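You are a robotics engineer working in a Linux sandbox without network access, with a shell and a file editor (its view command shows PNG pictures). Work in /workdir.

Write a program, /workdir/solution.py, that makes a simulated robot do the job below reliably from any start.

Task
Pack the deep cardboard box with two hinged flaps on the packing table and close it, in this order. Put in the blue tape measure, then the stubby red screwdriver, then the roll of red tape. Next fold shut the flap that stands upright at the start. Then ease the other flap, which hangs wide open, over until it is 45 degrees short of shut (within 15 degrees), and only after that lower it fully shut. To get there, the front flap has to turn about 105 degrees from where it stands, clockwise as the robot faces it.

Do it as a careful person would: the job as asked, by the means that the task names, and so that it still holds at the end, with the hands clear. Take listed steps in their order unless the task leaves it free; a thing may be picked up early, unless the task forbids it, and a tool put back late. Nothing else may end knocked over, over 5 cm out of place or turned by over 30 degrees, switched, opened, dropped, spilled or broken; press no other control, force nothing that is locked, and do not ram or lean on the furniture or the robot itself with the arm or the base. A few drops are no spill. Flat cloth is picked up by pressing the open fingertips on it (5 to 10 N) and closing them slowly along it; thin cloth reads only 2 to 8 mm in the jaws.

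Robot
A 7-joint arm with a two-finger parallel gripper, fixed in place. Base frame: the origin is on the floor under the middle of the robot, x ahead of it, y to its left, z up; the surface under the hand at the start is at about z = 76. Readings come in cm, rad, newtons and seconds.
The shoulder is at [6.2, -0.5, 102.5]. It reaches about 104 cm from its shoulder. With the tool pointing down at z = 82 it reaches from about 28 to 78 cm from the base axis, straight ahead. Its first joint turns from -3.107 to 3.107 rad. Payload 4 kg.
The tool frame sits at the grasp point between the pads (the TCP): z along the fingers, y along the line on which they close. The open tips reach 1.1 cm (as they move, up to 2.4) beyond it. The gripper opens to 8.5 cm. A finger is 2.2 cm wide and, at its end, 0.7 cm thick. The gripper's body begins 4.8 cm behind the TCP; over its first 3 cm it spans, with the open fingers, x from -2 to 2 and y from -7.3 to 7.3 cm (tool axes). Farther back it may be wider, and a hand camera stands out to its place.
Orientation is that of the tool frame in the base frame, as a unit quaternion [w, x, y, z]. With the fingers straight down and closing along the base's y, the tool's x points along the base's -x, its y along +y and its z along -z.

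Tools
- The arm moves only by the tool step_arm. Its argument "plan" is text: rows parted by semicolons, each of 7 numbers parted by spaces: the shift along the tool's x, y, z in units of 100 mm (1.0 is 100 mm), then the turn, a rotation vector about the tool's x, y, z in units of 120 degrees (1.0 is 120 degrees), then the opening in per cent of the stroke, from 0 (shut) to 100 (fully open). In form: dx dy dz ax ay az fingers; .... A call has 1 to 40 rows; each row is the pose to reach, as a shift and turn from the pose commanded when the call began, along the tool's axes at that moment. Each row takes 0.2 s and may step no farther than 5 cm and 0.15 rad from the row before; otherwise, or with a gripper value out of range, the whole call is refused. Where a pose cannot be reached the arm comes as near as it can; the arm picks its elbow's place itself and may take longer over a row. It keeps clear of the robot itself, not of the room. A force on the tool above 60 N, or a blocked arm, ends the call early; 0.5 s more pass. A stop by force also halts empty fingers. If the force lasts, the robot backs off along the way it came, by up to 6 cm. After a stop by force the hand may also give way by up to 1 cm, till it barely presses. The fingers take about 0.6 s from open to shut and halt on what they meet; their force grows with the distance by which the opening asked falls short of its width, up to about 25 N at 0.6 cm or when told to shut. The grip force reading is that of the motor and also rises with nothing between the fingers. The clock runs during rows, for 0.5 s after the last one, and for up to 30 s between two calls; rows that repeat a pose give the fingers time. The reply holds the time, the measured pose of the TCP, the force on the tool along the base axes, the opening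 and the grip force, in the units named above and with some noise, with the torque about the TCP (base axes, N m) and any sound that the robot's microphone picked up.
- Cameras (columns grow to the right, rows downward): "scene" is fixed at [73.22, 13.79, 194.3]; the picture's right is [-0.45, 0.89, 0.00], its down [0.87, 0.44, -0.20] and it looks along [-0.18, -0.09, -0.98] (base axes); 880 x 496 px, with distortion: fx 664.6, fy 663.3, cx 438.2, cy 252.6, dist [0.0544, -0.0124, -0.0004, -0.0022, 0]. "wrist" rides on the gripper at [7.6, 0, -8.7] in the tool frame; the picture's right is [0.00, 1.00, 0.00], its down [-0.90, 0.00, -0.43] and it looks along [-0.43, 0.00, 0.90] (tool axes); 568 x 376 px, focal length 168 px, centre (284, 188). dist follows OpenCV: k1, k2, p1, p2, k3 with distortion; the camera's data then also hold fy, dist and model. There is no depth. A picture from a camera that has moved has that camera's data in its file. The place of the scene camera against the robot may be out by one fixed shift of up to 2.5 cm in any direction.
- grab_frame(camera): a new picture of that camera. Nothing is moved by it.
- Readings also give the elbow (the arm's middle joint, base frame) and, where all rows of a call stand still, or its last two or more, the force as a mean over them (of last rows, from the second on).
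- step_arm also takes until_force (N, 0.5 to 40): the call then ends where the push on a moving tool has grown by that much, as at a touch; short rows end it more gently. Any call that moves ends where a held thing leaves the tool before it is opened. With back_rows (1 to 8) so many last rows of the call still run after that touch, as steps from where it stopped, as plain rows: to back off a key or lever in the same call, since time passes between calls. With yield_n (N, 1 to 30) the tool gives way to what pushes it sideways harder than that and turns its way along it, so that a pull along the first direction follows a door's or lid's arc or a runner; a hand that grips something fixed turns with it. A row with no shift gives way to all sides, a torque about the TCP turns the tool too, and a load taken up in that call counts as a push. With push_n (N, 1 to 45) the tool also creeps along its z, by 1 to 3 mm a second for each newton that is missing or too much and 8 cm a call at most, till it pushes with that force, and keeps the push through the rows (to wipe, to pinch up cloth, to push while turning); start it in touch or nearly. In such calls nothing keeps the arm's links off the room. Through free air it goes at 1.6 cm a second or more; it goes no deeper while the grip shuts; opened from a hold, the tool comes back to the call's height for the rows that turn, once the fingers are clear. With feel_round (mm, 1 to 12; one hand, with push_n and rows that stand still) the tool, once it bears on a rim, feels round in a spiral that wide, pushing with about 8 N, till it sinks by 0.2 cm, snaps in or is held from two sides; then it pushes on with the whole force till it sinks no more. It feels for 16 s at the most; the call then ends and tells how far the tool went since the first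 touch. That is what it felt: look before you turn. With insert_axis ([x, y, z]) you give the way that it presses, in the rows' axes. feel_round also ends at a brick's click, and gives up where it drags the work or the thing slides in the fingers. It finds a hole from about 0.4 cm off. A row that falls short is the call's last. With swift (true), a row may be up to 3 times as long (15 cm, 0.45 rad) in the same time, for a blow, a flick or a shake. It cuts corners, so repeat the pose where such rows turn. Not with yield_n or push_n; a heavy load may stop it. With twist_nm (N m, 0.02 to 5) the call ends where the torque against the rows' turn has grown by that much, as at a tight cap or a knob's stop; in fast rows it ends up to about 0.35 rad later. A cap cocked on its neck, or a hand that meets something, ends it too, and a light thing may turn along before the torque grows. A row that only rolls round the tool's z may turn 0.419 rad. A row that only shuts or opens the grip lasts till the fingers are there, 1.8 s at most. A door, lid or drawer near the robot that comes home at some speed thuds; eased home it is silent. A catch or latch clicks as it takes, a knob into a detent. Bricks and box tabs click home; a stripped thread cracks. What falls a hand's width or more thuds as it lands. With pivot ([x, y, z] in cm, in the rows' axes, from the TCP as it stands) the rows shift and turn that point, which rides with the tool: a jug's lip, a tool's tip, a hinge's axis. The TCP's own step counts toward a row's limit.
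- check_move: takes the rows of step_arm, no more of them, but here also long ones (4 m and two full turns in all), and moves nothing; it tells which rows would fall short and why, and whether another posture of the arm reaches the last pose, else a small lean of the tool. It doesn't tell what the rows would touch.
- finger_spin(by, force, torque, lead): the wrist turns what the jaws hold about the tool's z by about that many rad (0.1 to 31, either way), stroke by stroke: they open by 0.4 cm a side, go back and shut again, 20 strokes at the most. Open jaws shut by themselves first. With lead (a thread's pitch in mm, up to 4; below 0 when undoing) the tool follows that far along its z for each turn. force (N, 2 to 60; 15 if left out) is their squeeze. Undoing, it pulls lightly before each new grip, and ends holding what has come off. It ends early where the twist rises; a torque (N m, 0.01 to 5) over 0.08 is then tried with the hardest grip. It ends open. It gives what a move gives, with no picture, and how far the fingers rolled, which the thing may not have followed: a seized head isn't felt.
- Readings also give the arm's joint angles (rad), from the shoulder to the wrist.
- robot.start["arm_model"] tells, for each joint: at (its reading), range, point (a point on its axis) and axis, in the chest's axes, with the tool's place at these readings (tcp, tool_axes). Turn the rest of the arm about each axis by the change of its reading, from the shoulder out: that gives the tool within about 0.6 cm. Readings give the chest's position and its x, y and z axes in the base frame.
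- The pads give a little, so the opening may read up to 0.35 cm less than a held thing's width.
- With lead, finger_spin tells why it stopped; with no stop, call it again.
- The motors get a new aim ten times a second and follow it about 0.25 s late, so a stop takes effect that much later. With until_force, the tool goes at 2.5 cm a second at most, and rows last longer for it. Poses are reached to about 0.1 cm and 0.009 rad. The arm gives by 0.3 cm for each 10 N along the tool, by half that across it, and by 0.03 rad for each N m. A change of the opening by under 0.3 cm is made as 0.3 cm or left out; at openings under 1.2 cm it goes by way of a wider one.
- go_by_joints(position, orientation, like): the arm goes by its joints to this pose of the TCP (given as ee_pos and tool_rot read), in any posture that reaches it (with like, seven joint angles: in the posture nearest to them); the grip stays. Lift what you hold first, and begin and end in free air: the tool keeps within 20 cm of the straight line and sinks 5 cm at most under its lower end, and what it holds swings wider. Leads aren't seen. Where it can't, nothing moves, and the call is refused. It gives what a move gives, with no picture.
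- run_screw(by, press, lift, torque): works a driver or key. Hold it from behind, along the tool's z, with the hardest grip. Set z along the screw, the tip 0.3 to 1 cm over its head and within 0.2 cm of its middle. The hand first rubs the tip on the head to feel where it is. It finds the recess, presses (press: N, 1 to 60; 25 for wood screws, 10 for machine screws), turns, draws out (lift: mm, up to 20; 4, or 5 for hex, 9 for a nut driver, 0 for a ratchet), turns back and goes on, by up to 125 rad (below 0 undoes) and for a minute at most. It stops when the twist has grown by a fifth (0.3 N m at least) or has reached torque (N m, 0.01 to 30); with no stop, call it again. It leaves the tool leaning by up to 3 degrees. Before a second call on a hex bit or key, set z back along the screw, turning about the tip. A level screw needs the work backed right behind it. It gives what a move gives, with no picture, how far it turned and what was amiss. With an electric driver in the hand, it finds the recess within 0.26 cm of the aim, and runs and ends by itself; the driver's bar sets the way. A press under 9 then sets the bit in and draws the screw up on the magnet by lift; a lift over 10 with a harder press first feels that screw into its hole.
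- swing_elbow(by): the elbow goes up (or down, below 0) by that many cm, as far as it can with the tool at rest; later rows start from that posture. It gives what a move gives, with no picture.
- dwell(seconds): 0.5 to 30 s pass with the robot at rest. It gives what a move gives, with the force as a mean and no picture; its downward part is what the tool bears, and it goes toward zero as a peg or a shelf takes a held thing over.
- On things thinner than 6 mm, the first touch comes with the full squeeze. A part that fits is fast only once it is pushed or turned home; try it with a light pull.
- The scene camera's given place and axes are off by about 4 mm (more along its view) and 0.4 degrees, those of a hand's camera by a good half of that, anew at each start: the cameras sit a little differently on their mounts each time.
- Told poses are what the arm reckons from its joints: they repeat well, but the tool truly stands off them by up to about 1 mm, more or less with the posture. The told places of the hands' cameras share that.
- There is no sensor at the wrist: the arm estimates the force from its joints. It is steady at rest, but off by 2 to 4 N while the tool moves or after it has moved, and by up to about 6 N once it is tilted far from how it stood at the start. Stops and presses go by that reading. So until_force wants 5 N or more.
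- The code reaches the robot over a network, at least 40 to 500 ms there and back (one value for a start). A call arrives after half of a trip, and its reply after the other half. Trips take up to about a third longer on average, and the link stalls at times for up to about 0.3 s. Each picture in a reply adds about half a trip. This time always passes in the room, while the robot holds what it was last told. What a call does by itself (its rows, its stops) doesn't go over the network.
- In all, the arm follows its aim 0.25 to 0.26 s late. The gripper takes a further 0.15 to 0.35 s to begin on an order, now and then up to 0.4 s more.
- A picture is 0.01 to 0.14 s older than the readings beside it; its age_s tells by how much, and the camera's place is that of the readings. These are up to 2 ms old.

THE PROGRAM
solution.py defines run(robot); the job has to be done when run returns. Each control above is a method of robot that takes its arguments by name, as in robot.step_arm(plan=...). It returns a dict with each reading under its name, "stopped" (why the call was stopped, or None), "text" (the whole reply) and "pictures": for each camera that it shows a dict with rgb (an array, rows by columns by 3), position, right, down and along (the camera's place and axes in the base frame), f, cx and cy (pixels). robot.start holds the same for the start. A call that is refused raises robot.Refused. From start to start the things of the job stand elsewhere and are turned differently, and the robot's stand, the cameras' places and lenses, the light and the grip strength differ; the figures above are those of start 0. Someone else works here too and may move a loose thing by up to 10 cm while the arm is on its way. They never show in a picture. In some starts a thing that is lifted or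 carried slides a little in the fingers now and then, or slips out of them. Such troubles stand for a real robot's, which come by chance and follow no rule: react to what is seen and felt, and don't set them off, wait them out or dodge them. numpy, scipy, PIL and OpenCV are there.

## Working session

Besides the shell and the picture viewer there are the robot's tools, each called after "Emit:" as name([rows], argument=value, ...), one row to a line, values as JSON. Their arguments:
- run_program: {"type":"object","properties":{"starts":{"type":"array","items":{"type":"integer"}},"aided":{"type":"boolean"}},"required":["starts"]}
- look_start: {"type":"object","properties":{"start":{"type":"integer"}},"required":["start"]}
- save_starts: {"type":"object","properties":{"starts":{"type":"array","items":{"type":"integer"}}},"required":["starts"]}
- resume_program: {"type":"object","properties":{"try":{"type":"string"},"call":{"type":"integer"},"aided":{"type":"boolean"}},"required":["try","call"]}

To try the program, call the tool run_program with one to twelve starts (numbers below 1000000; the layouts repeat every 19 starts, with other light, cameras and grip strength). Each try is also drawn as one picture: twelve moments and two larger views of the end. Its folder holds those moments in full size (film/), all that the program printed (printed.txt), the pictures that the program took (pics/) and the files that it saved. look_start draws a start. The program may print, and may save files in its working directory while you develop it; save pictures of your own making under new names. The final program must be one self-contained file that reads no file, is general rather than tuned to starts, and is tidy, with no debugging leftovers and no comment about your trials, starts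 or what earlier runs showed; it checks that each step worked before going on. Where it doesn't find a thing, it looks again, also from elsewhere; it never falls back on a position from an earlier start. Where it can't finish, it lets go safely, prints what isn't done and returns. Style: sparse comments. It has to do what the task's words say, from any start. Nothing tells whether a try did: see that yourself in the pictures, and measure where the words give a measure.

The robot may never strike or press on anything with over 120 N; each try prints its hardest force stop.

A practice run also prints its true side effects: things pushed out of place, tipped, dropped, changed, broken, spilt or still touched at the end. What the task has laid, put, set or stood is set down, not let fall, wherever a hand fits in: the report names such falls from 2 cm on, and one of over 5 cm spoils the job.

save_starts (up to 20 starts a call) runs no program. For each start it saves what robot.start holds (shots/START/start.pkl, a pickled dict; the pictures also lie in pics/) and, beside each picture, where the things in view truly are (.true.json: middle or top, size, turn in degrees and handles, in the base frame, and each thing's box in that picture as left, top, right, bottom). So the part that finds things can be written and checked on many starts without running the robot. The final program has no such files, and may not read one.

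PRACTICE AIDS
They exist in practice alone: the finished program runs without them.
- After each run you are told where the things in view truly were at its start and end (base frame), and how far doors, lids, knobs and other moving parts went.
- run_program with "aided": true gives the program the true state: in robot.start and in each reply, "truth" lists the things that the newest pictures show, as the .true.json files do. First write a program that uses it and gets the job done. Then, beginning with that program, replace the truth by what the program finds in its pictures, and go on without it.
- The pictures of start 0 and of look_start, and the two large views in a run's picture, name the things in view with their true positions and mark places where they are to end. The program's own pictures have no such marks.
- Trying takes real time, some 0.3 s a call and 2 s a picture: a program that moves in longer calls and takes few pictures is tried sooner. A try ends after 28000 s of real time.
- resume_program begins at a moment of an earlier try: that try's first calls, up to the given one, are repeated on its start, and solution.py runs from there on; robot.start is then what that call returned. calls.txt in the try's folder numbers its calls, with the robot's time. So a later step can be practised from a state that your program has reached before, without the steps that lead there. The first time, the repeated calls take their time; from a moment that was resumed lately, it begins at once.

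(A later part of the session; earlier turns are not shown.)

```bash
cd /workdir/dev; cat mk.sh; wc -l src/*.py devlog.py; cat src/p0_head.py src/p1_arm.py
```

```text
#!/bin/bash
cd /workdir/dev
if [ "$1" = final ]; then cat src/p*.py > ../solution.py; else cat src/p*.py devlog.py > ../solution.py; fi
python -c "compile(open('/workdir/solution.py').read(),'s','exec')"
   59 src/p0_head.py
  315 src/p1_arm.py
  234 src/p2_plan.py
  330 src/p3_see.py
  119 src/p4_move.py
  271 src/p5_job.py
   79 devlog.py
 1407 total
"""Pack three things into a deep two-flap box, then fold its flaps shut. Units: cm, rad, N."""
from collections import namedtuple
from contextlib import suppress
from dataclasses import dataclass, replace
from functools import cached_property, partial
from itertools import cycle

import cv2
import numpy as np
from scipy.sparse.csgraph import dijkstra
from scipy.spatial.transform import Rotation

UP = np.array([0.0, 0.0, 1.0])
TABLE = 76.0
RIM = TABLE + 27.0
BOX_HALF = np.array([20.0, 10.45])
TRAY_HALF = np.array([18.5, 18.5, 4.7])
WALL = 0.4
HINGE = 19.8
FLAP_LENGTH = 19.1
BACK, FRONT = -1, 1
FULL_OPEN = 8.5
CAMERA_AT = np.array([7.6, 0.0, -8.7])
CAMERA_ALONG = np.array([-0.43, 0.0, 0.903])


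class Trouble(Exception):
    """A step of the job could not be done."""


def unit(v):
    return v / np.maximum(np.linalg.norm(v, axis=-1, keepdims=True), 1e-9)


def skew(v):
    return np.cross(np.eye(3), v[..., None, :])


def heading(angle):
    return np.array([np.cos(angle), np.sin(angle), 0.0])


def level_axes(yaw):
    return np.column_stack([heading(yaw), heading(yaw + np.pi / 2), UP])


def beyond(value, low, high):
    return value - np.clip(value, low, high)


def columns(*parts):
    return np.stack(np.broadcast_arrays(*parts), -1)


def tool_pose(reply):
    w, x, y, z = reply["tool_rot"]
    return np.array(reply["ee_pos"], float), Rotation.from_quat([x, y, z, w]).as_matrix()


# ---------------------------------------------------------------- the arm and the room

# A block in the room; the parts of the robot named in `spare` are allowed to touch it.
Solid = namedtuple("Solid", "centre axes half spare", defaults=[()])
Posture = namedtuple("Posture", "turns points axes tcp tool")
UPPER_ARM, HAND, FINGER, TIP, LOAD = range(5)
STAND = [Solid(np.array([0.0, 5.0, 37.0]), np.eye(3), np.array([17.0, 19.0, 37.5])),
         Solid(np.array([6.0, 0.0, 91.0]), np.eye(3), np.array([5.0, 6.0, 16.0]), (UPPER_ARM,)),
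         Solid(np.array([-8.0, 18.0, 125.0]), np.eye(3), np.array([4.0, 4.0, 55.0])),
         Solid(np.array([-6.0, 18.0, 170.0]), np.eye(3), np.array([10.0, 10.0, 12.0]))]


def tip_depth(opening):
    """How far the fingertips reach beyond the TCP."""
    return np.sqrt(5.7 ** 2 - (opening / 2 - 0.5) ** 2) - 3.2


def hand_balls(opening):
    """Balls (x, y, z, radius, part) that cover the gripper, in the tool frame."""
    balls = [(0, 0, z, 3.8, HAND) for z in (-20, -18, -16, -14, -12.5)]
    balls += [(0, y, -7.0, 2.2, HAND) for y in (-1.8, 1.8)]
    balls += [(-4.2, y, z, 1.5, HAND) for y in (-0.8, 0.8) for z in (-11.2, -9.3)]
    balls += [(6.4, y, -15.0, 1.5, HAND) for y in (-3.4, -1.1, 1.1, 3.4)]
    balls += [(4.4, y, -15.0, 1.5, HAND) for y in (-3.0, 3.0)]
    balls += [(8.2, 0, -10.0, 2.1, HAND), (5.2, 0, -11.0, 1.0, HAND)]
    tip = tip_depth(opening)
    swing = 0.61 - np.arcsin((opening / 2 - 0.5) / 5.7)
    knuckle = np.array([2.8 + 3.15 * np.cos(swing), -8.7 + 3.15 * np.sin(swing)])
    joint = np.array([opening / 2 + 2.3, tip - 5.1])
    inner = np.array([opening / 2 + 1.1, tip - 5.0])
    for side in (-1, 1):
        for y, z in (knuckle, (knuckle + joint) / 2, joint, inner, (inner + [1.3, -8.0]) / 2):
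            balls += [(x, side * y, z, 1.05, HAND) for x in (-0.95, 0.95)]
        y = side * (opening / 2 + 0.35)
        balls += [(0, y + side * 0.3, tip - 3.8, 1.3, FINGER)]
        balls += [(x, y, tip - back, 0.6, TIP) for x in (-0.6, 0.6) for back in (0.55, 2.0)]
    return balls


class Arm:
    """Kinematics, a ball model of the links, and planning among solids."""

    def __init__(self, start):
        model = start["arm_model"]
        chest, origin = np.array(start["chest axes"]), np.array(start["chest position"])
        self.at = np.array(model["at"])
        self.axis = unit(np.array(model["axis"]) @ chest)
        self.point = np.array(model["point"]) @ chest + origin
        self.tcp = np.array(model["tcp"]) @ chest + origin
        self.tool = Rotation.from_matrix((np.array(model["tool_axes"]) @ chest).T).as_matrix()
        self.low, self.high = np.array(model["range"]).T + np.array([[0.07], [-0.07]])
        self.cross = skew(self.axis)
        self.random = np.random.default_rng(0)
        self.set_hand(FULL_OPEN)

    def set_hand(self, opening, load=()):
        """Rebuild the ball model for this opening and these balls of a held thing."""
        p, a = self.point, self.axis
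        rows = [(2, p[1] + t * (p[3] - p[1]), 5.4, UPPER_ARM) for t in np.linspace(0.25, 0.9, 6)]
        rows += [(3, p[3] + s * a[3], 4.9, UPPER_ARM) for s in (-2.2, 2.2)]
        rows += [(3, p[3] + t * (p[4] - p[3]), r, HAND) for t, r in
                 ((0.2, 5.6), (0.37, 4.9), (0.54, 4.3), (0.7, 3.9), (0.85, 3.7), (1.0, 3.7))]
        for link, way in ((4, unit(p[4] - p[5])), (5, unit(p[6] - p[5]))):
            rows += [(link, p[5] + 8.0 * way, 3.7, HAND)]
            rows += [(link, p[5] + far * way + side * wide * a[5], 3.7, HAND)
                     for far, wide in ((5.5, 0.7), (2.8, 1.3)) for side in (-1, 1)]
        rows += [(5, p[5] + s * a[5], 3.7, HAND) for s in (-1.6, 1.6)]
        for *xyz, radius, part in hand_balls(opening) + [(*ball, LOAD) for ball in load]:
            rows.append((6, self.tcp + self.tool @ xyz, radius, part))
        self.link, centres, self.radius, self.part = (np.array(c) for c in zip(*rows))
        self.offsets = [centres[self.link == i] - p[i] for i in range(7)]

    def posture(self, q):
        turn, point = np.eye(3), np.broadcast_to(self.point[0], q.shape[:-1] + (3,))
        ends = np.vstack([self.point[1:], self.tcp])
        turns, points = [], []
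        for i, k in enumerate(self.cross):
            angle = (q[..., i] - self.at[i])[..., None, None]
            turn = turn @ (np.eye(3) + np.sin(angle) * k + (1 - np.cos(angle)) * (k @ k))
            turns.append(turn)
            points.append(point)
            point = point + turn @ (ends[i] - self.point[i])
        axes = np.stack([t @ a for t, a in zip(turns, self.axis)], -2)
        return Posture(turns, np.stack(points, -2), axes, point, turn @ self.tool)

    def balls(self, posture):
        return np.concatenate([posture.points[..., i, None, :] + self.offsets[i] @ turn.swapaxes(-1, -2)
                               for i, turn in enumerate(posture.turns)], -2)

    def gaps(self, balls, solids, with_way=False):
        """Each ball's distance to the nearest solid, and the way in which it grows."""
        gap, way = np.full(balls.shape[:-1], 99.0), np.zeros(balls.shape)
        for solid in solids:
            local = (balls - solid.centre[..., None, :]) @ solid.axes
            excess = np.abs(local) - solid.half
            out = np.maximum(excess, 0)
            most = np.maximum(np.maximum(excess[..., 0], excess[..., 1]), excess[..., 2])
            far = np.sqrt(np.einsum("...i,...i", out, out)) + np.minimum(most, 0) - self.radius
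            for part in solid.spare:
                far[..., self.part == part] = 99.0
            nearer = far < gap
            gap = np.where(nearer, far, gap)
            if with_way:
                out = (out + 1e-6 * (excess == most[..., None])) * np.sign(local)
                way = np.where(nearer[..., None], out @ solid.axes.swapaxes(-1, -2), way)
        return (gap, unit(way)) if with_way else gap

    def clearance(self, q, solids):
        return self.gaps(self.balls(self.posture(q)), solids).min(-1)

    @staticmethod
    def jacobian(posture):
        return np.concatenate([np.cross(posture.axes, posture.tcp[..., None, :] - posture.points), posture.axes], -1)

    def knot_terms(self, q, now, task, solids, margin):
        """Residuals and their derivatives at each knot: the task, nearness to solids, joint comfort."""
        jac, tiny = self.jacobian(now), 1e-4
        miss = task(now.tcp, now.tool)
        nudged = task(now.tcp + tiny * np.moveaxis(jac[..., :3], -2, 0),
                      now.tool + tiny * skew(np.moveaxis(now.axes, -2, 0)) @ now.tool)
        terms = [(miss, np.moveaxis(nudged - miss, 0, -1) / tiny)]
        if solids:
            balls = self.balls(now)
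            gap, way = self.gaps(balls, solids, with_way=True)
            near = np.maximum(1 - gap / margin, 0)
            slope = (np.cross(balls, way) @ now.axes.swapaxes(-1, -2)
                     - way @ np.cross(now.axes, now.points).swapaxes(-1, -2))
            slope *= np.arange(7) <= self.link[:, None]
            bent = np.minimum(near, 1.5)
            terms.append((3 * bent * (2 * near - bent), -6 / margin * bent[..., None] * slope))
        over = beyond(q, self.low + 0.2, self.high - 0.12)
        ease = np.array([0, 0, 0.2, 0, 0.1, 0, 0.03])
        terms += [(6 * over, 6 * (over != 0)[..., None] * np.eye(7)),
                  (ease * q, np.broadcast_to(np.diag(ease), q.shape + (7,)))]
        return np.concatenate([t[0] for t in terms], -1), np.concatenate([t[1] for t in terms], -2)

    def linearise(self, q, task, solids, margin, natural):
        count, knots = q.shape[:2]
        now = self.posture(q)
        miss, slope = self.knot_terms(q, now, task, solids, margin)
        cost = (miss ** 2).sum((1, 2))
        grad = np.einsum("bnm,bnmj->bnj", miss, slope)
        hess = np.zeros((count, knots, knots, 7, 7))
        k = np.arange(knots)
        hess[:, k, k] = slope.swapaxes(-1, -2) @ slope
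        if knots > 1:
            weight = np.broadcast_to(6.0 * np.eye(7), (count, knots - 1, 7, 7))
            if natural:  # step_arm adds no motion along the null space of the Jacobian
                jac = self.jacobian(self.posture((q[:, 1:] + q[:, :-1]) / 2))
                null = np.linalg.svd(jac)[0][..., -1]
                weight = weight + 2000 * null[..., :, None] * null[..., None, :]
            step = np.diff(q, axis=1)
            pull = (weight @ step[..., None])[..., 0]
            cost += (pull * step).sum((1, 2))
            grad[:, 1:] += pull
            grad[:, :-1] -= pull
            hess[:, k[1:], k[1:]] += weight
            hess[:, k[:-1], k[:-1]] += weight
            hess[:, k[1:], k[:-1]] -= weight
            hess[:, k[:-1], k[1:]] -= weight
        return cost, grad.reshape(count, -1), hess.swapaxes(2, 3).reshape(count, 7 * knots, -1)

    def optimise(self, q, task, solids, margin=3.0, rounds=20, natural=True, pinned=()):
        """Improve a batch of joint paths (paths, knots, 7) by damped least squares."""
        q = q.copy()
        hold = np.zeros(q.shape[1:])
        hold[list(pinned)] = 1e12
        cost, grad, hess = self.linearise(q, task, solids, margin, natural)
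        damping = np.full(len(q), 10.0)
        for _ in range(rounds):
            stiff = hess + damping[:, None, None] * np.eye(hold.size) + np.diag(hold.ravel())
            step = np.linalg.solve(stiff, -grad[..., None]).reshape(q.shape)
            step *= np.minimum(1, 0.5 / (np.abs(step).max((1, 2), keepdims=True) + 1e-9))
            trial = np.clip(q + step, np.minimum(self.low, q), np.maximum(self.high, q))
            new = self.linearise(trial, task, solids, margin, natural)
            better = new[0] < cost
            for old, value in zip((q, cost, grad, hess), (trial, *new)):
                old[better] = value[better]
            damping = np.where(better, damping / 4, damping * 6)
        return q, cost

    def postures_for(self, task, solids, near, keep, margin=3.0, seeds=40):
        """A few unlike postures that meet a task close to the point `near`, best first."""
        q = self.random.normal([0, 0.6, 0, 1.2, 0, 1.0, 0], [0.4, 0.3, 0.4, 0.4, 0.7, 0.6, 0], (seeds, 1, 7))
        q[..., 0] += np.arctan2(near[1], near[0] - self.point[0, 0])
        q[:, 0, 6] = np.linspace(-2.8, 2.8, seeds)
        q, _ = self.optimise(np.clip(q, self.low, self.high), task, [], rounds=12)
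        q, cost = self.optimise(q, task, solids, margin, rounds=25)
        picks = []
        for i in np.argsort(cost):
            if len(picks) < keep and all(np.abs(q[i] - q[j]).max() > 0.5 for j in picks):
                picks.append(i)
        return q[picks]

    def grow(self, q, knots, stage, margin=3.0):
        """Draw single postures out into paths; stage(s) gives the task and solids, s of the way out."""
        q = np.repeat(q, knots, axis=1)
        for share in np.linspace(0, 1, 8)[1:-1]:
            q, _ = self.optimise(q, *stage(share), margin, rounds=5)
        return self.optimise(q, *stage(1.0), margin, rounds=25)

    def route(self, start, goal, solids, margin=3.0):
        """Joint waypoints from start to goal that keep clear of the solids, or None."""
        def gaps(q):
            balls = self.balls(self.posture(q))
            return columns(*(self.gaps(balls, [solid]).min(-1) for solid in solids))

        def clear(a, b):
            """Near its ends, the route may be as close to a solid as they are."""
            q = np.linspace(a, b, int(np.abs(b - a) @ [40, 40, 25, 25, 14, 14, 5]) + 3)
            away = np.linalg.norm(q[:, None] - ends, axis=-1, keepdims=True)
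            return np.all(gaps(q) >= np.minimum(margin, (end_gaps - 0.3 + 4 * away).min(1)))

        ends = np.array([start, goal])
        end_gaps = gaps(ends)
        if clear(start, goal):
            return ends
        for spread in (0.3, 0.5, 0.8):
            share = np.clip(self.random.uniform(-0.4, 1.4, (500, 1)), 0, 1)
            nodes = start + share * (goal - start) + self.random.normal(
                size=(500, 7)) * self.random.uniform(0.2, 1, (500, 1)) * spread
            nodes = np.clip(nodes, self.low + 0.05, self.high - 0.05)
            nodes = np.vstack([ends, nodes[self.clearance(nodes, solids) > margin + 1][:220]])
            tcp = self.posture(nodes).tcp
            length = (np.linalg.norm((nodes[:, None] - nodes) * [1, 1, 0.7, 0.7, 0.5, 0.5, 0.2], axis=-1)
                      + np.linalg.norm(tcp[:, None] - tcp, axis=-1) / 30) ** 1.3 + 0.1
            known = {}
            while len(known) < 400:
                far, parent = dijkstra(length, indices=1, return_predecessors=True)
                if np.isinf(far[0]):
                    break
                chain = [0]
                while chain[-1] != 1:
                    chain.append(parent[chain[-1]])
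                for a, b in zip(chain, chain[1:]):
                    if (a, b) not in known:
                        known[a, b] = clear(nodes[a], nodes[b])
                    if not known[a, b]:
                        length[a, b] = length[b, a] = np.inf
                        break
                else:
                    return nodes[chain]
        return None


@dataclass(frozen=True)
class Box:
    """The box; its long axis points from the back (upright) flap to the front flap."""
    x: float
    y: float
    yaw: float
    back: float = np.radians(90)
    front: float = np.radians(150)

    @property
    def axes(self):
        return level_axes(self.yaw)

    def place(self, local):
        return np.asarray(local, float) @ self.axes.T + [self.x, self.y, 0]

    def local(self, point):
        return (point - np.array([self.x, self.y, 0])) @ self.axes

    def holds(self, points):
        return (np.abs(self.local(points)[..., :2]) < BOX_HALF).all(-1)

    def lies_like(self, other, far, turn):
        return np.hypot(self.x - other.x, self.y - other.y) < far and np.cos(self.yaw - other.yaw) > np.cos(turn)

    def angle(self, end):
        return self.front if end == FRONT else self.back

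    def with_angle(self, end, angle):
        return replace(self, **{"front" if end == FRONT else "back": angle})

    def flap_frame(self, end, angle):
        """The hinge's middle, and the axes: out along the flap, along the hinge, off its outer face."""
        cos, sin = np.cos(angle)[..., None], np.sin(angle)[..., None]
        out, side = end * self.axes[:, 0], self.axes[:, 1]
        return self.place([end * HINGE, 0, RIM + 0.1]), columns(sin * UP - cos * out, side, sin * out + cos * UP)

    def flap(self, end, angle=None, spare=()):
        hinge, axes = self.flap_frame(end, self.angle(end) if angle is None else angle)
        return Solid(hinge + axes[..., 0] * FLAP_LENGTH / 2, axes,
                     np.array([FLAP_LENGTH / 2, BOX_HALF[1], WALL / 2]), spare)

    def block(self, spare=()):
        return Solid(self.place([0, 0, (TABLE + RIM) / 2]), self.axes, np.r_[BOX_HALF, (RIM - TABLE) / 2], spare)

    def flaps(self):
        return [self.flap(BACK), self.flap(FRONT)]

    def over_front_flap(self):
        """Where a load should not be carried."""
        centre = self.place([HINGE + FLAP_LENGTH / 2 + 1, 0, RIM + 40])
        return Solid(centre, self.axes, np.array([FLAP_LENGTH / 2, BOX_HALF[1], 40]), (UPPER_ARM, HAND, FINGER, TIP))

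    def shell(self):
        return walls_of(self.block()) + self.flaps()


def walls_of(carton):
    walls = []
    for axis in (0, 1):
        half = np.where(np.arange(3) == axis, WALL / 2, carton.half)
        shift = carton.axes[:, axis] * (carton.half[axis] - WALL / 2)
        walls += [Solid(carton.centre + side * shift, carton.axes, half) for side in (-1, 1)]
    return walls


def table_top(spare=(), raised=0.0):
    return Solid(np.array([0.0, 0.0, TABLE + raised - 20]), np.eye(3), np.array([200.0, 200.0, 20.0]), spare)
```

```bash
cd /workdir/dev; cat src/p2_plan.py
```

```text
# ---------------------------------------------------------------- things and motion plans

RED, DARK, BLUE, METAL, HOLE, AROUND = range(6)


def hoops(axis, sections, centre=(0, 0, 0), count=20):
    """Points on circles round an axis; each section is (place along the axis, radius)."""
    turn = np.arange(count) * 2 * np.pi / count
    points = np.vstack([columns(at, r * np.cos(turn), r * np.sin(turn)) for at, r in sections])
    return np.roll(points, axis, axis=1) + centre


def prism(outline, half_width):
    return np.array([(x, y, z) for x, z in outline for y in (-half_width, half_width)])


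def ring_of_balls(axis, radius, size):
    return np.c_[hoops(axis, [(0, radius)], count=8), np.full(8, size)]


@dataclass(frozen=True, eq=False)
class Shape:
    """A thing in one resting pose. The jaws lie along its x and close along its y."""
    half: np.ndarray
    balls: np.ndarray
    looks: list  # convex parts as (colour, points); the first colour is the one to search for
    least_match: float
    width: float
    opening: float
    tips: float  # height of the fingertips in the grasp
    leans: tuple  # tolerable lean of the hand about y and about x
    grip: float = 0.0  # x of the place to hold
    round: bool = False

    def rolled(self, degrees, **grasp):
        """The same thing, tipped over about its x."""
        turn = Rotation.from_euler("x", degrees, degrees=True).as_matrix().T
        return replace(self, half=np.abs(self.half @ turn), balls=np.c_[self.balls[:, :3] @ turn, self.balls[:, 3]],
                       looks=[(colour, points @ turn) for colour, points in self.looks], **grasp)


MEASURE = Shape(
    np.array([3.6, 1.6, 3.35]), ring_of_balls(1, 1.75, 1.6),
    [(DARK, np.vstack([hoops(1, [(-1.75, 2.65), (-1.4, 3.1), (1.4, 3.1), (1.75, 2.65)], (-0.25, 0, 0.1)),
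                       prism([(-3.4, -3.3), (3.3, -3.3), (3.3, 0.5)], 1.25)])),
     (BLUE, prism([(1.45, 3.15), (1.45, 2.8), (2.55, 2.1), (2.55, 2.5)], 0.58)),
     *[(BLUE, hoops(1, [(y, 2.5)], (-0.25, 0, -0.1))) for y in (-1.75, 1.75)]],
    least_match=0.68, width=3.2, opening=6.0, tips=2.6, leans=(0.45, 0.22))
DRIVER = Shape(
    np.array([4.75, 1.8, 1.65]),
    np.array([[-3.1, 0, 0, 1.65], [-1.4, 0, 0, 1.65], [1.5, 0, 0, 0.6], [4.3, 0, 0, 0.45]]),
    [(RED, hoops(0, [(-4.55, 0.7), (-4.3, 1.35), (-3.55, 1.72)])),
     (DARK, hoops(0, [(-3.55, 1.7), (-2.6, 1.55), (-0.7, 1.1)])),
     (RED, hoops(0, [(-0.7, 1.18), (0.45, 1.18)])),
     (METAL, hoops(0, [(0.45, 0.2), (4.6, 0.15)], count=6))],
    least_match=0.66, width=3.4, opening=6.2, tips=0.35, leans=(0.35, 0.12), grip=-2.3)
ROLL = Shape(
    np.array([3.1, 3.1, 0.95]), ring_of_balls(2, 2.15, 0.95),
    [(RED, hoops(2, [(-0.95, 3.0), (0.95, 3.0)])), *[(HOLE, hoops(2, [(z, 1.9)])) for z in (-0.95, 0.95)]],
    least_match=0.75, width=6.2, opening=8.5, tips=0.25, leans=(0.25, 0.04), round=True)
FLAT_MEASURES = [MEASURE.rolled(turn, least_match=0.74, width=6.5, opening=8.5, tips=0.35, leans=(0.3, 0.06))
                 for turn in (-90, 90)]
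STANDING_ROLL = ROLL.rolled(90, least_match=0.83, width=1.9, opening=5.5, tips=2.2, leans=(0.45, 0.22), round=False)

# What to pack, in order: its name, the ways it may lie, and where along the box it goes.
Item = namedtuple("Item", "name shapes slot")
ITEMS = [Item("tape measure", [MEASURE, *FLAT_MEASURES], -11.0),
         Item("screwdriver", [DRIVER], 11.0),
         Item("roll of tape", [ROLL, STANDING_ROLL], 0.0)]


@dataclass(frozen=True, eq=False)
class Thing:
    shape: Shape
    centre: np.ndarray
    yaw: float

    @property
    def axes(self):
        return level_axes(self.yaw)

    @property
    def grip(self):
        return self.centre + self.shape.grip * self.axes[:, 0]

    def solid(self):
        return Solid(self.centre, self.axes, self.shape.half)

    def lies_like(self, other, far, turn):
        """Whether the same grasp takes both."""
        return (self.shape is other.shape and np.linalg.norm(self.grip - other.grip) < far
                and (self.shape.round or abs(np.sin(self.yaw - other.yaw)) < turn))

    def points(self):
        return self.centre + self.shape.balls[:, :3] @ self.axes.T

    def load(self, tcp, tool):
        """Its balls in the frame of a tool that holds it."""
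        return np.c_[(self.points() - tcp) @ tool, self.shape.balls[:, 3]]

    def carried(self, old, new):
        """The thing after the tool that holds it has gone from one pose to another."""
        turn = new[1] @ old[1].T
        x, y, _ = turn @ self.axes[:, 0]
        return Thing(self.shape, new[0] + turn @ (self.centre - old[0]), np.arctan2(y, x))

    def loosely(self):
        """The thing, to be pinched high up from any side: enough to slide it, not to carry it."""
        shape = replace(self.shape, round=True, opening=FULL_OPEN, width=6.0, leans=(0.35, 0.05),
                        tips=max(self.shape.tips, self.shape.half[2] + 0.3))
        return replace(self, shape=shape)


def soft_abs(x):
    return np.sqrt(x * x + 0.001)


def best_path(arm, paths, cost, task, solids, least=0.3, limits=(1.5, 1.5, 1.5)):
    """The cheapest path that keeps `least` clear and whose first task terms keep within their limits, or None."""
    now = arm.posture(paths)
    exact = (np.abs(task(now.tcp, now.tool)[..., :len(limits)]) < limits).all((1, 2))
    good = exact & (arm.clearance(paths, solids).min(1) >= least)
    return paths[np.argmin(np.where(good, cost, np.inf))] if good.any() else None


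def plan_grasp(arm, thing, solids, start=None):
    """A path from the grasp back out to free air."""
    shape, grip = thing.shape, thing.grip
    floor = thing.centre[2] - shape.half[2]
    solids = solids + [table_top((FINGER, TIP))]
    arm.set_hand(shape.opening)

    def stage(share):
        back = share * np.array([0, 2.5, 5, 8, 11]) if share else np.zeros(1)

        def task(tcp, tool):
            x, y, z = np.moveaxis(tool, -1, 0)
            tips = tcp + (tip_depth(shape.width) + back[:, None]) * z
            sunk = 1.1 * soft_abs(x[..., 2]) + (shape.width / 2 + 0.7) * soft_abs(y[..., 2]) - 0.12
            aside = tips - (grip[2] - floor - shape.tips) * z - grip
            askew = 0 if shape.round else y @ thing.axes[:, 0]
            return columns(8 * aside[..., 0], 8 * aside[..., 1], 8 * (tips[..., 2] - sunk - floor - shape.tips),
                           30 * askew, x[..., 2] / shape.leans[0], y[..., 2] / shape.leans[1],
                           10 * np.maximum(z[..., 2] + 0.6, 0))
        return task, solids

    if start is None:
        start = arm.postures_for(*stage(0), grip, keep=5)
    return best_path(arm, *arm.grow(start, 5, stage), *stage(1), 0.8, (1.5, 1.5, 1.5, 5.0, 2.5, 2.5))


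def plan_set_down(arm, box, shape, load, up, solids, slot):
    """A path from the floor of the box out over its rim, for a load whose `up` is given in the tool frame."""
    solids = solids + box.shell() + [table_top((FINGER, TIP, LOAD))]
    arm.set_hand(shape.width + 1.0, load)
    lowest = np.vstack([load, [(x, y * (shape.width / 2 + 0.7), tip_depth(shape.width), 0)
                               for x in (-1.1, 1.1) for y in (-1, 1)]])
    middle = load[:, :3].mean(0)

    def stage(share):
        rise = share * np.array([0, 2, 4.5, 7, 10, 13, 16, 19, 22, 25, 28, 31]) if share else np.zeros(1)
        first = rise == 0

        def task(tcp, tool):
            heights = tcp[..., 2, None] + tool[..., 2, :] @ lowest[:, :3].T - lowest[:, 3]
            at, lean = box.local(tcp + tool @ middle), tool @ up
            sunk = np.maximum(RIM - tcp[..., 2], 0) / np.maximum(-tool[..., 2, 2], 0.5)
            neck = box.local(tcp - sunk[..., None] * tool[..., 2])
            return columns(6 * (heights.min(-1) - TABLE - WALL - 0.5 - rise),
                           4 * beyond(at[..., 0], -15, 15), 4 * beyond(at[..., 1], -6.5, 6.5),
                           4 * beyond(neck[..., 0], -15, 15), 4 * beyond(neck[..., 1], -5.5, 5.5),
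                           first * 0.25 * (at[..., 0] - slot), first * 5 * lean[..., 0], first * 5 * lean[..., 1],
                           10 * np.maximum(tool[..., 2, 2] + 0.6, 0))
        return task, solids

    paths, _ = arm.grow(arm.postures_for(*stage(0), box.place([slot, 0, 0]), keep=5), 12, stage)
    loose, bottom = stage(1)[0], arm.posture(paths[:, :1]).tcp

    def straight(tcp, tool):
        """The first centimetres run along the fingers, so that they slide off the load without pushing it."""
        aside = np.einsum("...i,...ij->...j", tcp - bottom, tool)[..., :2]
        return np.concatenate([loose(tcp, tool), 4 * aside * (np.arange(12) < 3)[:, None]], -1)

    return best_path(arm, *arm.optimise(paths, straight, solids), loose, solids)


def plan_push(arm, box, end, first, last, solids):
    """A path on which the shut fingers push a flap from one angle to another, with two knots to lead in and out.

    The tips press on the outer face; where that is out of reach, the fingers hook over the flap's edge.
    """
    count = int(abs(first - last) / 0.17) + 2
    angles = np.r_[first, first, np.linspace(first, last, count), last, last]
    off = np.r_[2.5, 2, np.zeros(count), 2, 2.5]
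    back = np.r_[5, np.zeros(count + 2), 5]
    solids = solids + [box.block((FINGER, TIP)), box.flap(-end, spare=(FINGER, TIP)), table_top(raised=8)]
    arm.set_hand(0)

    def stage(seed, share):
        knots = slice(None) if share else slice(1)
        angle = seed + share * (angles[knots] - seed)
        hinge, axes = box.flap_frame(end, angle)

        def task(tcp, tool):
            tip = tcp + (tip_depth(0) + share * back[knots, None]) * tool[..., 2]
            tip = np.einsum("...ni,nij->...nj", tip - hinge, axes)
            side_x, side_y, way = np.einsum("...nik,nij->k...nj", tool, axes)
            hook = np.clip(way[..., 2], 0, 0.8)
            flank = (1.1 * soft_abs(side_x[..., 2]) + 0.7 * soft_abs(side_y[..., 2])) / (1 - hook ** 2)
            inset = columns(FLAP_LENGTH - tip[..., 0], BOX_HALF[1] - tip[..., 1], BOX_HALF[1] + tip[..., 1])
            inward = columns(-way[..., 0], -way[..., 1], way[..., 1])
            overhang = (inset / np.maximum(inward, 0.1)).min(-1)
            return columns(8 * (tip[..., 2] - hook * overhang - flank - WALL / 2 - share * off[knots]),
                           8 * beyond(tip[..., 0], 12.0, FLAP_LENGTH - 2.4 + 1.3 * hook),
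                           8 * beyond(tip[..., 1], -8.0 - 1.3 * hook, 8.0 + 1.3 * hook),
                           0.4 * (tip[..., 0] - FLAP_LENGTH + 2.6), 0.5 * beyond(tip[..., 1], -6.5, 6.5),
                           2.0 * np.maximum(way[..., 2] + 0.3, 0), 20 * np.maximum(way[..., 2] - 0.65, 0))
        return task, solids + [box.flap(end, angle, (FINGER, TIP))]

    grown = [arm.grow(arm.postures_for(*stage(seed, 0), box.flap(end, seed).centre, keep=6),
                      len(angles), partial(stage, seed)) for seed in (first, (first + last) / 2)]
    return best_path(arm, *map(np.concatenate, zip(*grown)), *stage(first, 1))


def plan_view(arm, target, eye, solids):
    """Postures in which the hand's camera looks at `target` from near `eye`."""
    def task(tcp, tool):
        camera = tcp + tool @ CAMERA_AT
        sight = unit(target - camera) - tool @ unit(np.array([-0.1, 0, 1.0]))
        return np.concatenate([12 * sight, 0.4 * (camera - eye)], -1)

    return arm.postures_for(task, solids, eye, keep=3, margin=7.0, seeds=12)[:, 0]
```

```bash
cd /workdir/dev; cat src/p3_see.py
```

```text
# ---------------------------------------------------------------- seeing

BOX_SHOWS = 0.35  # the least edge strength at which a fit of the box is believed


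def blocked(eye, points, solids):
    """Which points are hidden from the eye by the solids."""
    hidden = np.zeros(points.shape[:-1], bool)
    for solid in solids:
        start = (eye - solid.centre) @ solid.axes
        ray = (points - eye) @ solid.axes + 1e-9
        a, b = (-solid.half - start) / ray, (solid.half - start) / ray
        enter, leave = np.minimum(a, b).max(-1), np.maximum(a, b).min(-1)
        hidden |= (enter < leave) & (leave > 0) & (enter < 1 - 0.7 / np.linalg.norm(ray, axis=-1))
    return hidden


def ramp(value, low, high):
    return np.clip((value - low) / (high - low), 0, 1)


def climb(score, start, steps, rounds):
    """Pattern search for the peak of a function that scores a batch of points."""
    best, steps = np.array(start, float), np.array(steps, float)
    moves = np.vstack([np.zeros(len(best)), np.eye(len(best)), -np.eye(len(best))])
    for _ in range(rounds):
        for _ in range(8):
            values = score(best + moves * steps)
            if values.argmax() == 0:
                break
            best += moves[values.argmax()] * steps
        steps /= 2
    return best, values.max()


class View:
    """A picture without lens distortion, with the robot's own body masked out."""

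    def __init__(self, picture, arm, q, slack, shift=0.0):
        self.eye = np.array(picture["position"], float) + shift
        self.axes = np.array([picture["right"], picture["down"], picture["along"]], float)
        self.lens = np.array([[picture["f"], 0, picture["cx"] - 0.5],
                              [0, picture.get("fy", picture["f"]), picture["cy"] - 0.5], [0, 0, 1]])
        rgb = np.asarray(picture["rgb"], np.float32)
        self.size = rgb.shape[1::-1]
        inside = np.ones(rgb.shape[:2], np.float32)
        if picture.get("dist") is not None:
            rgb, inside = (cv2.undistort(a, self.lens, np.array(picture["dist"], float)) for a in (rgb, inside))
        self.log = np.log(cv2.GaussianBlur(rgb, (0, 0), 0.7) + 8)
        coarse = np.stack(np.meshgrid(*(np.arange(1.5, n, 4) for n in self.size)), -1)
        self.rays = self.ray(coarse)
        balls = arm.balls(arm.posture(q)) - self.eye
        far, radius = np.linalg.norm(balls, axis=1), arm.radius + slack
        seen = far > radius + 2.5
        body = (self.rays @ balls[seen].T > np.sqrt(far[seen] ** 2 - radius[seen] ** 2)).any(-1)
        self.free = self.enlarge(~body) * cv2.erode(inside, np.ones((7, 7)), borderValue=0).round()
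        self.slopes = {}

    def enlarge(self, coarse):
        return cv2.resize(coarse.astype(np.float32), self.size, interpolation=cv2.INTER_NEAREST)

    def ray(self, pixels):
        return unit(np.concatenate([pixels, np.ones_like(pixels[..., :1])], -1) @ np.linalg.inv(self.lens).T @ self.axes)

    def on_level(self, rays, height):
        return self.eye + rays * ((height - self.eye[2]) / np.minimum(rays[..., 2:], -0.02))

    def project(self, points):
        p = (points - self.eye) @ (self.lens @ self.axes).T
        return np.where(p[..., 2:] > 1, p[..., :2] / np.maximum(p[..., 2:], 1), -1000)

    @staticmethod
    def sample(image, pixels):
        flat = np.clip(pixels, -1000, 3000).astype(np.float32).reshape(-1, pixels.shape[-2], 2)
        return cv2.remap(image, flat, None, cv2.INTER_LINEAR).reshape(pixels.shape[:-1] + image.shape[2:])

    def shows(self, points, solids=()):
        return (self.sample(self.free, self.project(points)) > 0.99) & ~blocked(self.eye, points, solids)

    def edge_strength(self, points, ways, blur):
        """From 0 to 1, how clear an edge runs through each point along its way."""
        if blur not in self.slopes:
            soft = cv2.GaussianBlur(self.log, (0, 0), blur)
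            self.slopes[blur] = [cv2.Sobel(soft, -1, *d) * (blur + 0.7) / 8 for d in ((1, 0), (0, 1))]
        at = self.project(points)
        run = unit(self.project(points + 0.2 * ways) - at)
        dx, dy = (self.sample(slope, at) for slope in self.slopes[blur])
        across = np.linalg.norm(dx * run[..., 1:] - dy * run[..., :1], axis=-1)
        along = np.linalg.norm(dx * run[..., :1] + dy * run[..., 1:], axis=-1)
        strength = np.maximum(across - 2 * along, 0)
        return strength / (strength + 0.08)

    @cached_property
    def colours(self):
        """How red, dark, blue and other than brown each pixel is, judged against the wood and card in view."""
        red, green, blue = np.moveaxis(self.log, -1, 0)
        hue, warmth = red - 2 * green + blue, red - blue
        brown = (self.free > 0) & (hue < 0.25)
        brown &= warmth > np.percentile(warmth[brown], 88) - 0.25
        hue, warmth, light = (a - np.median(a[brown]) for a in (hue, warmth, green))
        reddish = ramp(hue, 0.12, 0.36) * ramp(warmth, -0.45, -0.25)
        plain = ramp(warmth, -0.14, -0.36) * (1 - reddish)
        return np.dstack([reddish, plain * ramp(light, 0.1, -0.45), ramp(warmth, -0.55, -0.8), plain])

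    def brown(self):
        return 1 - self.colours[..., RED] - self.colours[..., METAL]

    def shaded_brown(self):
        brown, red = self.brown(), self.log[..., 0]
        return brown * ramp(np.percentile(red[brown * self.free > 0.5], 75) - red, -0.1, 0.9)


def edge_points(lines):
    """Points along (from, to) lines, and the way of the line at each."""
    points, ways = [], []
    for a, b in np.array(lines, float):
        count = max(int(np.linalg.norm(b - a) / 1.3), 3)
        points.append(np.linspace(a, b, count + 2)[1:-1])
        ways.append(np.tile(unit(b - a), (count, 1)))
    return np.vstack(points), np.vstack(ways)


def carton_lines(half, top):
    """Rim, corners and foot of an open carton, in its own frame."""
    corners = np.array([(1, 1), (1, -1), (-1, -1), (-1, 1)])
    lines = []
    for a, b in zip(corners, np.roll(corners, 1, 0)):
        lines += [([*a * (half - WALL / 2), top], [*b * (half - WALL / 2), top]),
                  ([*a * half, TABLE], [*b * half, TABLE]), ([*a * half, TABLE], [*a * half, top])]
    return lines


def flap_lines(box, end, angle):
    hinge, axes = box.flap_frame(end, angle)
    a, b, c, d = (hinge + axes @ [r * FLAP_LENGTH, s * BOX_HALF[1], 0] for r, s in ((0, 1), (1, 1), (1, -1), (0, -1)))
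    return [(a, b), (b, c), (c, d)]


def fit_edges(views, lines, pose, solids_at, blurs):
    """Move a wire model onto the edges in the views. A pose is x, y, z, yaw; returns it and its mean strength."""
    local, local_ways = edge_points(lines)

    def placed(poses):
        turn = Rotation.from_rotvec(poses[:, 3:] * UP).as_matrix().swapaxes(1, 2)
        return local @ turn + poses[:, None, :3], local_ways @ turn

    for blur in blurs:
        solids = solids_at(pose)
        shown = [view.shows(placed(np.array([pose]))[0][0], solids) for view in views]

        def score(poses):
            points, ways = placed(poses)
            total = sum(view.edge_strength(points, ways, blur) @ mask for view, mask in zip(views, shown))
            return total / (np.sum(shown) + 25) - (np.abs(poses[:, 2]) > 3.5)

        pose, strength = climb(score, pose, blur * np.array([0.3, 0.3, 0.5, 0.012]), 4)
    return pose, strength


def rim_guesses(view, half, height, fill, count, solids=()):
    """Poses (x, y, 0, yaw) at which a rectangle of this size shows at this height, filled with `fill`."""
    cell, size = 0.6, 360
    long, wide = np.round(half / cell).astype(int)
    clear = view.free * view.enlarge(~blocked(view.eye, view.on_level(view.rays, TABLE), solids))
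    layers = np.dstack([cv2.GaussianBlur(view.log, (0, 0), 0.8), clear])
    found = []
    for yaw in np.radians(np.arange(0, 180, 3)):
        axes = level_axes(yaw)
        corner = np.array([45.0, 0, height]) - axes @ [1, 1, 0] * cell * size / 2
        warp = view.lens @ view.axes @ columns(cell * axes[:, 0], cell * axes[:, 1], corner - view.eye)
        flat, flat_fill = (cv2.warpPerspective(a, warp, (size, size), flags=cv2.INTER_LINEAR | cv2.WARP_INVERSE_MAP)
                            for a in (layers, fill))
        depth = warp[2] @ np.array([*np.meshgrid(np.arange(size), np.arange(size)), np.ones((size, size))]).reshape(3, -1)
        valid = cv2.erode(flat[..., 3], np.ones((3, 3))) * (depth.reshape(size, size) > 5)
        dx, dy = (np.abs(cv2.Sobel(flat[..., :3], -1, *d)) @ np.float32([1, 1, 1]) / 8 for d in ((1, 0), (0, 1)))
        total = 0
        for axis, across, along, reach, span in ((0, dy, dx, wide, (2 * long, 1)), (1, dx, dy, long, (1, 2 * wide))):
            edge = np.maximum(across - 2 * along, 0)
            edge = cv2.dilate(np.float32(valid * edge / (edge + 0.12)), np.ones((3, 3)))
            line = cv2.blur(edge, span) * max(span) / (2 * long)
            total = total + np.roll(line, reach, axis) + np.roll(line, -reach, axis)
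        filled = (cv2.blur(np.float32(flat_fill * valid), (2 * long, 2 * wide))
                  / (cv2.blur(np.float32(valid), (2 * long, 2 * wide)) + 0.05))
        total = np.float32(total * filled)
        rows, cols = np.nonzero((total == cv2.dilate(total, np.ones((11, 11)))) & (total > 0.15))
        found += [(total[r, c], *(corner + axes @ [c, r, 0] * cell)[:2], 0, yaw) for r, c in zip(rows, cols)]
    picks = []
    for _, *pose in sorted(found, reverse=True):
        if all(np.hypot(pose[0] - p[0], pose[1] - p[1]) > 4 or abs(np.sin(pose[3] - p[3])) > 0.15 for p in picks):
            picks.append(pose)
        if len(picks) == count:
            break
    return np.array(picks).reshape(-1, 4)


def fit_box(view, box, blurs=(3.0, 1.5, 0.6)):
    """The box moved onto its edges in a view, and how well it shows there."""
    def at(pose):
        return replace(box, x=pose[0], y=pose[1], yaw=pose[3])

    def solids(pose):
        return [s._replace(centre=s.centre + pose[2] * UP) for s in at(pose).shell()]

    home = at(np.zeros(4))
    lines = carton_lines(BOX_HALF, RIM) + flap_lines(home, BACK, box.back) + flap_lines(home, FRONT, box.front)
    pose, strength = fit_edges([view], lines, [box.x, box.y, 0, box.yaw], solids, blurs)
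    grid = columns(*np.meshgrid(*[np.linspace(-0.8, 0.8, 5)] * 2), 0).reshape(-1, 3)
    faces = np.vstack([flap.centre + grid * flap.half @ flap.axes.T for flap in at(pose).flaps()])
    bare = view.sample(view.colours, view.project(faces))[:, DARK] * view.shows(faces)
    return at(pose), strength * (1 - bare.mean())


def refit_box(view, box):
    """The best fit near a known place."""
    starts = [box.place([along, 0, 0]) for along in (-4, -2, -0.8, 0, 0.8, 2, 4)]
    return max((fit_box(view, replace(box, x=x, y=y)) for x, y, _ in starts), key=lambda fit: fit[1])


def search_box(view, like, trust=0.0):
    """The best fit anywhere in a view of a box with the flaps of `like`; `trust` favours fits close to it."""
    fits = [fit_box(view, replace(like, x=x, y=y, yaw=yaw + flip))
            for x, y, _, yaw in rim_guesses(view, BOX_HALF, RIM, view.shaded_brown(), 16) for flip in (0, np.pi)]
    leaders = [like] + [box for box, _ in sorted(fits, key=lambda fit: -fit[1])[:2]]
    return max((refit_box(view, replace(box, yaw=box.yaw + flip)) for box in leaders for flip in (0, np.pi)),
               key=lambda fit: fit[1] + trust * fit[0].lies_like(like, 11, 0.6))


def search_tray(views, box):
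    """The walls of the shallow tray, if it is in view."""
    top, half = TABLE + 2 * TRAY_HALF[2], TRAY_HALF[:2]

    def walls(pose):
        return walls_of(Solid(np.r_[pose[:2], top - TRAY_HALF[2]], level_axes(pose[3]), TRAY_HALF))

    fits = [fit_edges(views, carton_lines(half, top), pose, lambda p: walls(p) + box.shell(), (4.0, 2.0, 1.0))
            for view in views for pose in rim_guesses(view, half, top, 1 - view.colours[..., DARK], 20, box.shell())]
    floor = columns(*np.meshgrid(*[np.linspace(2 - half[0], half[0] - 2, 9)] * 2), 0)
    fits = [(p, strength) for p, strength in fits if not box.holds(floor @ level_axes(p[3]).T + p[:3]).any()]
    pose, strength = max(fits, key=lambda fit: fit[1], default=(None, 0))
    return walls(pose) if strength > 0.4 else []


def flap_angle(views, box, end):
    """The angle at which a flap's outline shows best; where it hardly shows, the angle it was left at."""
    angles, scores = np.radians(np.arange(0, 176, 1.0)), []
    for angle in angles:
        points, ways = edge_points(flap_lines(box, end, angle))
        shown = [view.shows(points, [box.block(), box.flap(-end)]) for view in views]
        total = sum(view.edge_strength(points, ways, 1.0) @ mask for view, mask in zip(views, shown))
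        scores.append((total + 3) / (np.sum(shown) + 20))
    return angles[np.argmax(scores + 0.1 * ramp(np.abs(angles - box.angle(end)), 0.4, 0))]


class Patch:
    """An evenly scaled cut-out of a view round a point, to hold drawings of a thing against."""
    SIZE, CELL = 100, 0.2

    def __init__(self, view, centre, solids):
        along = unit(centre - view.eye)
        right = unit(np.cross(view.axes[1], along))
        self.eye, self.axes = view.eye, np.array([right, np.cross(along, right), along])
        self.focal = np.linalg.norm(centre - view.eye) / self.CELL
        steps = (np.arange(self.SIZE) - self.SIZE / 2) / self.focal
        points = view.on_level(unit(columns(steps, steps[:, None], 1) @ self.axes), centre[2])
        red, dark, blue, plain = np.moveaxis(view.sample(view.colours, view.project(points)), -1, 0)
        self.fits = np.array([red, np.maximum(dark, 0.7 * blue), np.maximum(blue, 0.4 * dark), 0.15 + 0.85 * plain,
                              1 - red - 0.8 * dark, (1 - np.maximum(red, dark)) * (1 - 0.4 * plain)])
        self.shown = view.shows(points, solids)

    def draw(self, thing):
        parts = [(colour, (points @ thing.axes.T + thing.centre - self.eye) @ self.axes.T)
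                 for colour, points in thing.shape.looks]
        parts.sort(key=lambda part: -np.linalg.norm(part[1].mean(0)))
        hulls = [cv2.convexHull(np.int32(16 * (self.focal * p[:, :2] / np.maximum(p[:, 2:], 1) + self.SIZE / 2)))
                 for _, p in parts]
        paint = np.full((self.SIZE, self.SIZE), 255, np.uint8)
        cv2.polylines(paint, hulls, True, AROUND, 9, cv2.LINE_8, 4)
        for (colour, _), hull in zip(parts, hulls):
            cv2.fillConvexPoly(paint, hull, colour, cv2.LINE_8, 4)
        return paint

    def match(self, thing):
        """From 0 to 1, how well all colours agree with the thing's; hidden parts count as doubtful."""
        paint = self.draw(thing)
        rows, cols = np.nonzero(paint < 255)
        colour, shown = paint[rows, cols], self.shown[rows, cols]
        weight = np.where(shown, 1, 0.35)
        agree = np.bincount(colour, weight * np.where(shown, self.fits[colour, rows, cols], 0.45), 6)
        area = np.bincount(colour, weight, 6) + 1e-6
        return np.exp(np.average(np.log(agree / area + 0.02), weights=np.sqrt(area)))


def fit_thing(view, shape, spot, yaws, solids):
    """The best pose of a shape with its grip near a spot, tried from these yaws, and how well it matches."""
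    patch = Patch(view, spot, solids)

    def at(pose):
        return Thing(shape, spot + [*pose[:2], 0] - shape.grip * heading(pose[2]), pose[2])

    def score(poses):
        return np.array([patch.match(at(pose)) - (np.hypot(*pose[:2]) > 4) for pose in poses])

    fits = [climb(score, [0, 0, yaw], [0.8, 0.8, 0.25], 1) for yaw in (yaws[:1] if shape.round else yaws)]
    fits.sort(key=lambda fit: -fit[1])
    if fits[0][1] > 0.4:
        fits = [climb(score, pose, [0.4, 0.4, 0.12], 4) for pose, _ in fits[:2]]
    fits = [(at(pose), match) for pose, match in fits]
    fits = [(thing, match - 0.1 * blocked(thing.grip, thing.points(), solids).any()) for thing, match in fits]
    return max(fits, key=lambda fit: fit[1])


def colour_spots(view, colour, height, solids, within, count):
    """Places at this height where a thing-sized blob of a colour lies amid brown."""
    points = columns(*np.meshgrid(np.arange(-20, 115, 0.5), np.arange(-95, 95, 0.5)), height)
    shown = np.float32(view.shows(points, solids))
    colours = view.sample(view.colours, view.project(points)) * shown[..., None]
    blob = cv2.GaussianBlur(colours[..., colour], (0, 0), 3.5) - cv2.GaussianBlur(colours[..., colour], (0, 0), 9)
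    blob *= cv2.GaussianBlur(shown - colours[..., METAL], (0, 0), 9)
    peaks = (blob == cv2.dilate(blob, np.ones((9, 9)))) & (blob > 0.015) & within(points)
    return points[peaks][np.argsort(-blob[peaks])[:count]]


def search_thing(view, shapes, solids, within, slack=0.0):
    """The best match of any of these shapes at the places in a view that `within` accepts, or None."""
    fits = [fit_thing(view, shape, spot, np.arange(6) * np.pi / 3, solids) for shape in shapes
            for spot in colour_spots(view, shape.looks[0][0], TABLE + shape.half[2], solids, within, 4)]
    fits = [(thing, match) for thing, match in fits if match > thing.shape.least_match - slack]
    return max(fits, key=lambda fit: fit[1])[0] if fits else None
```

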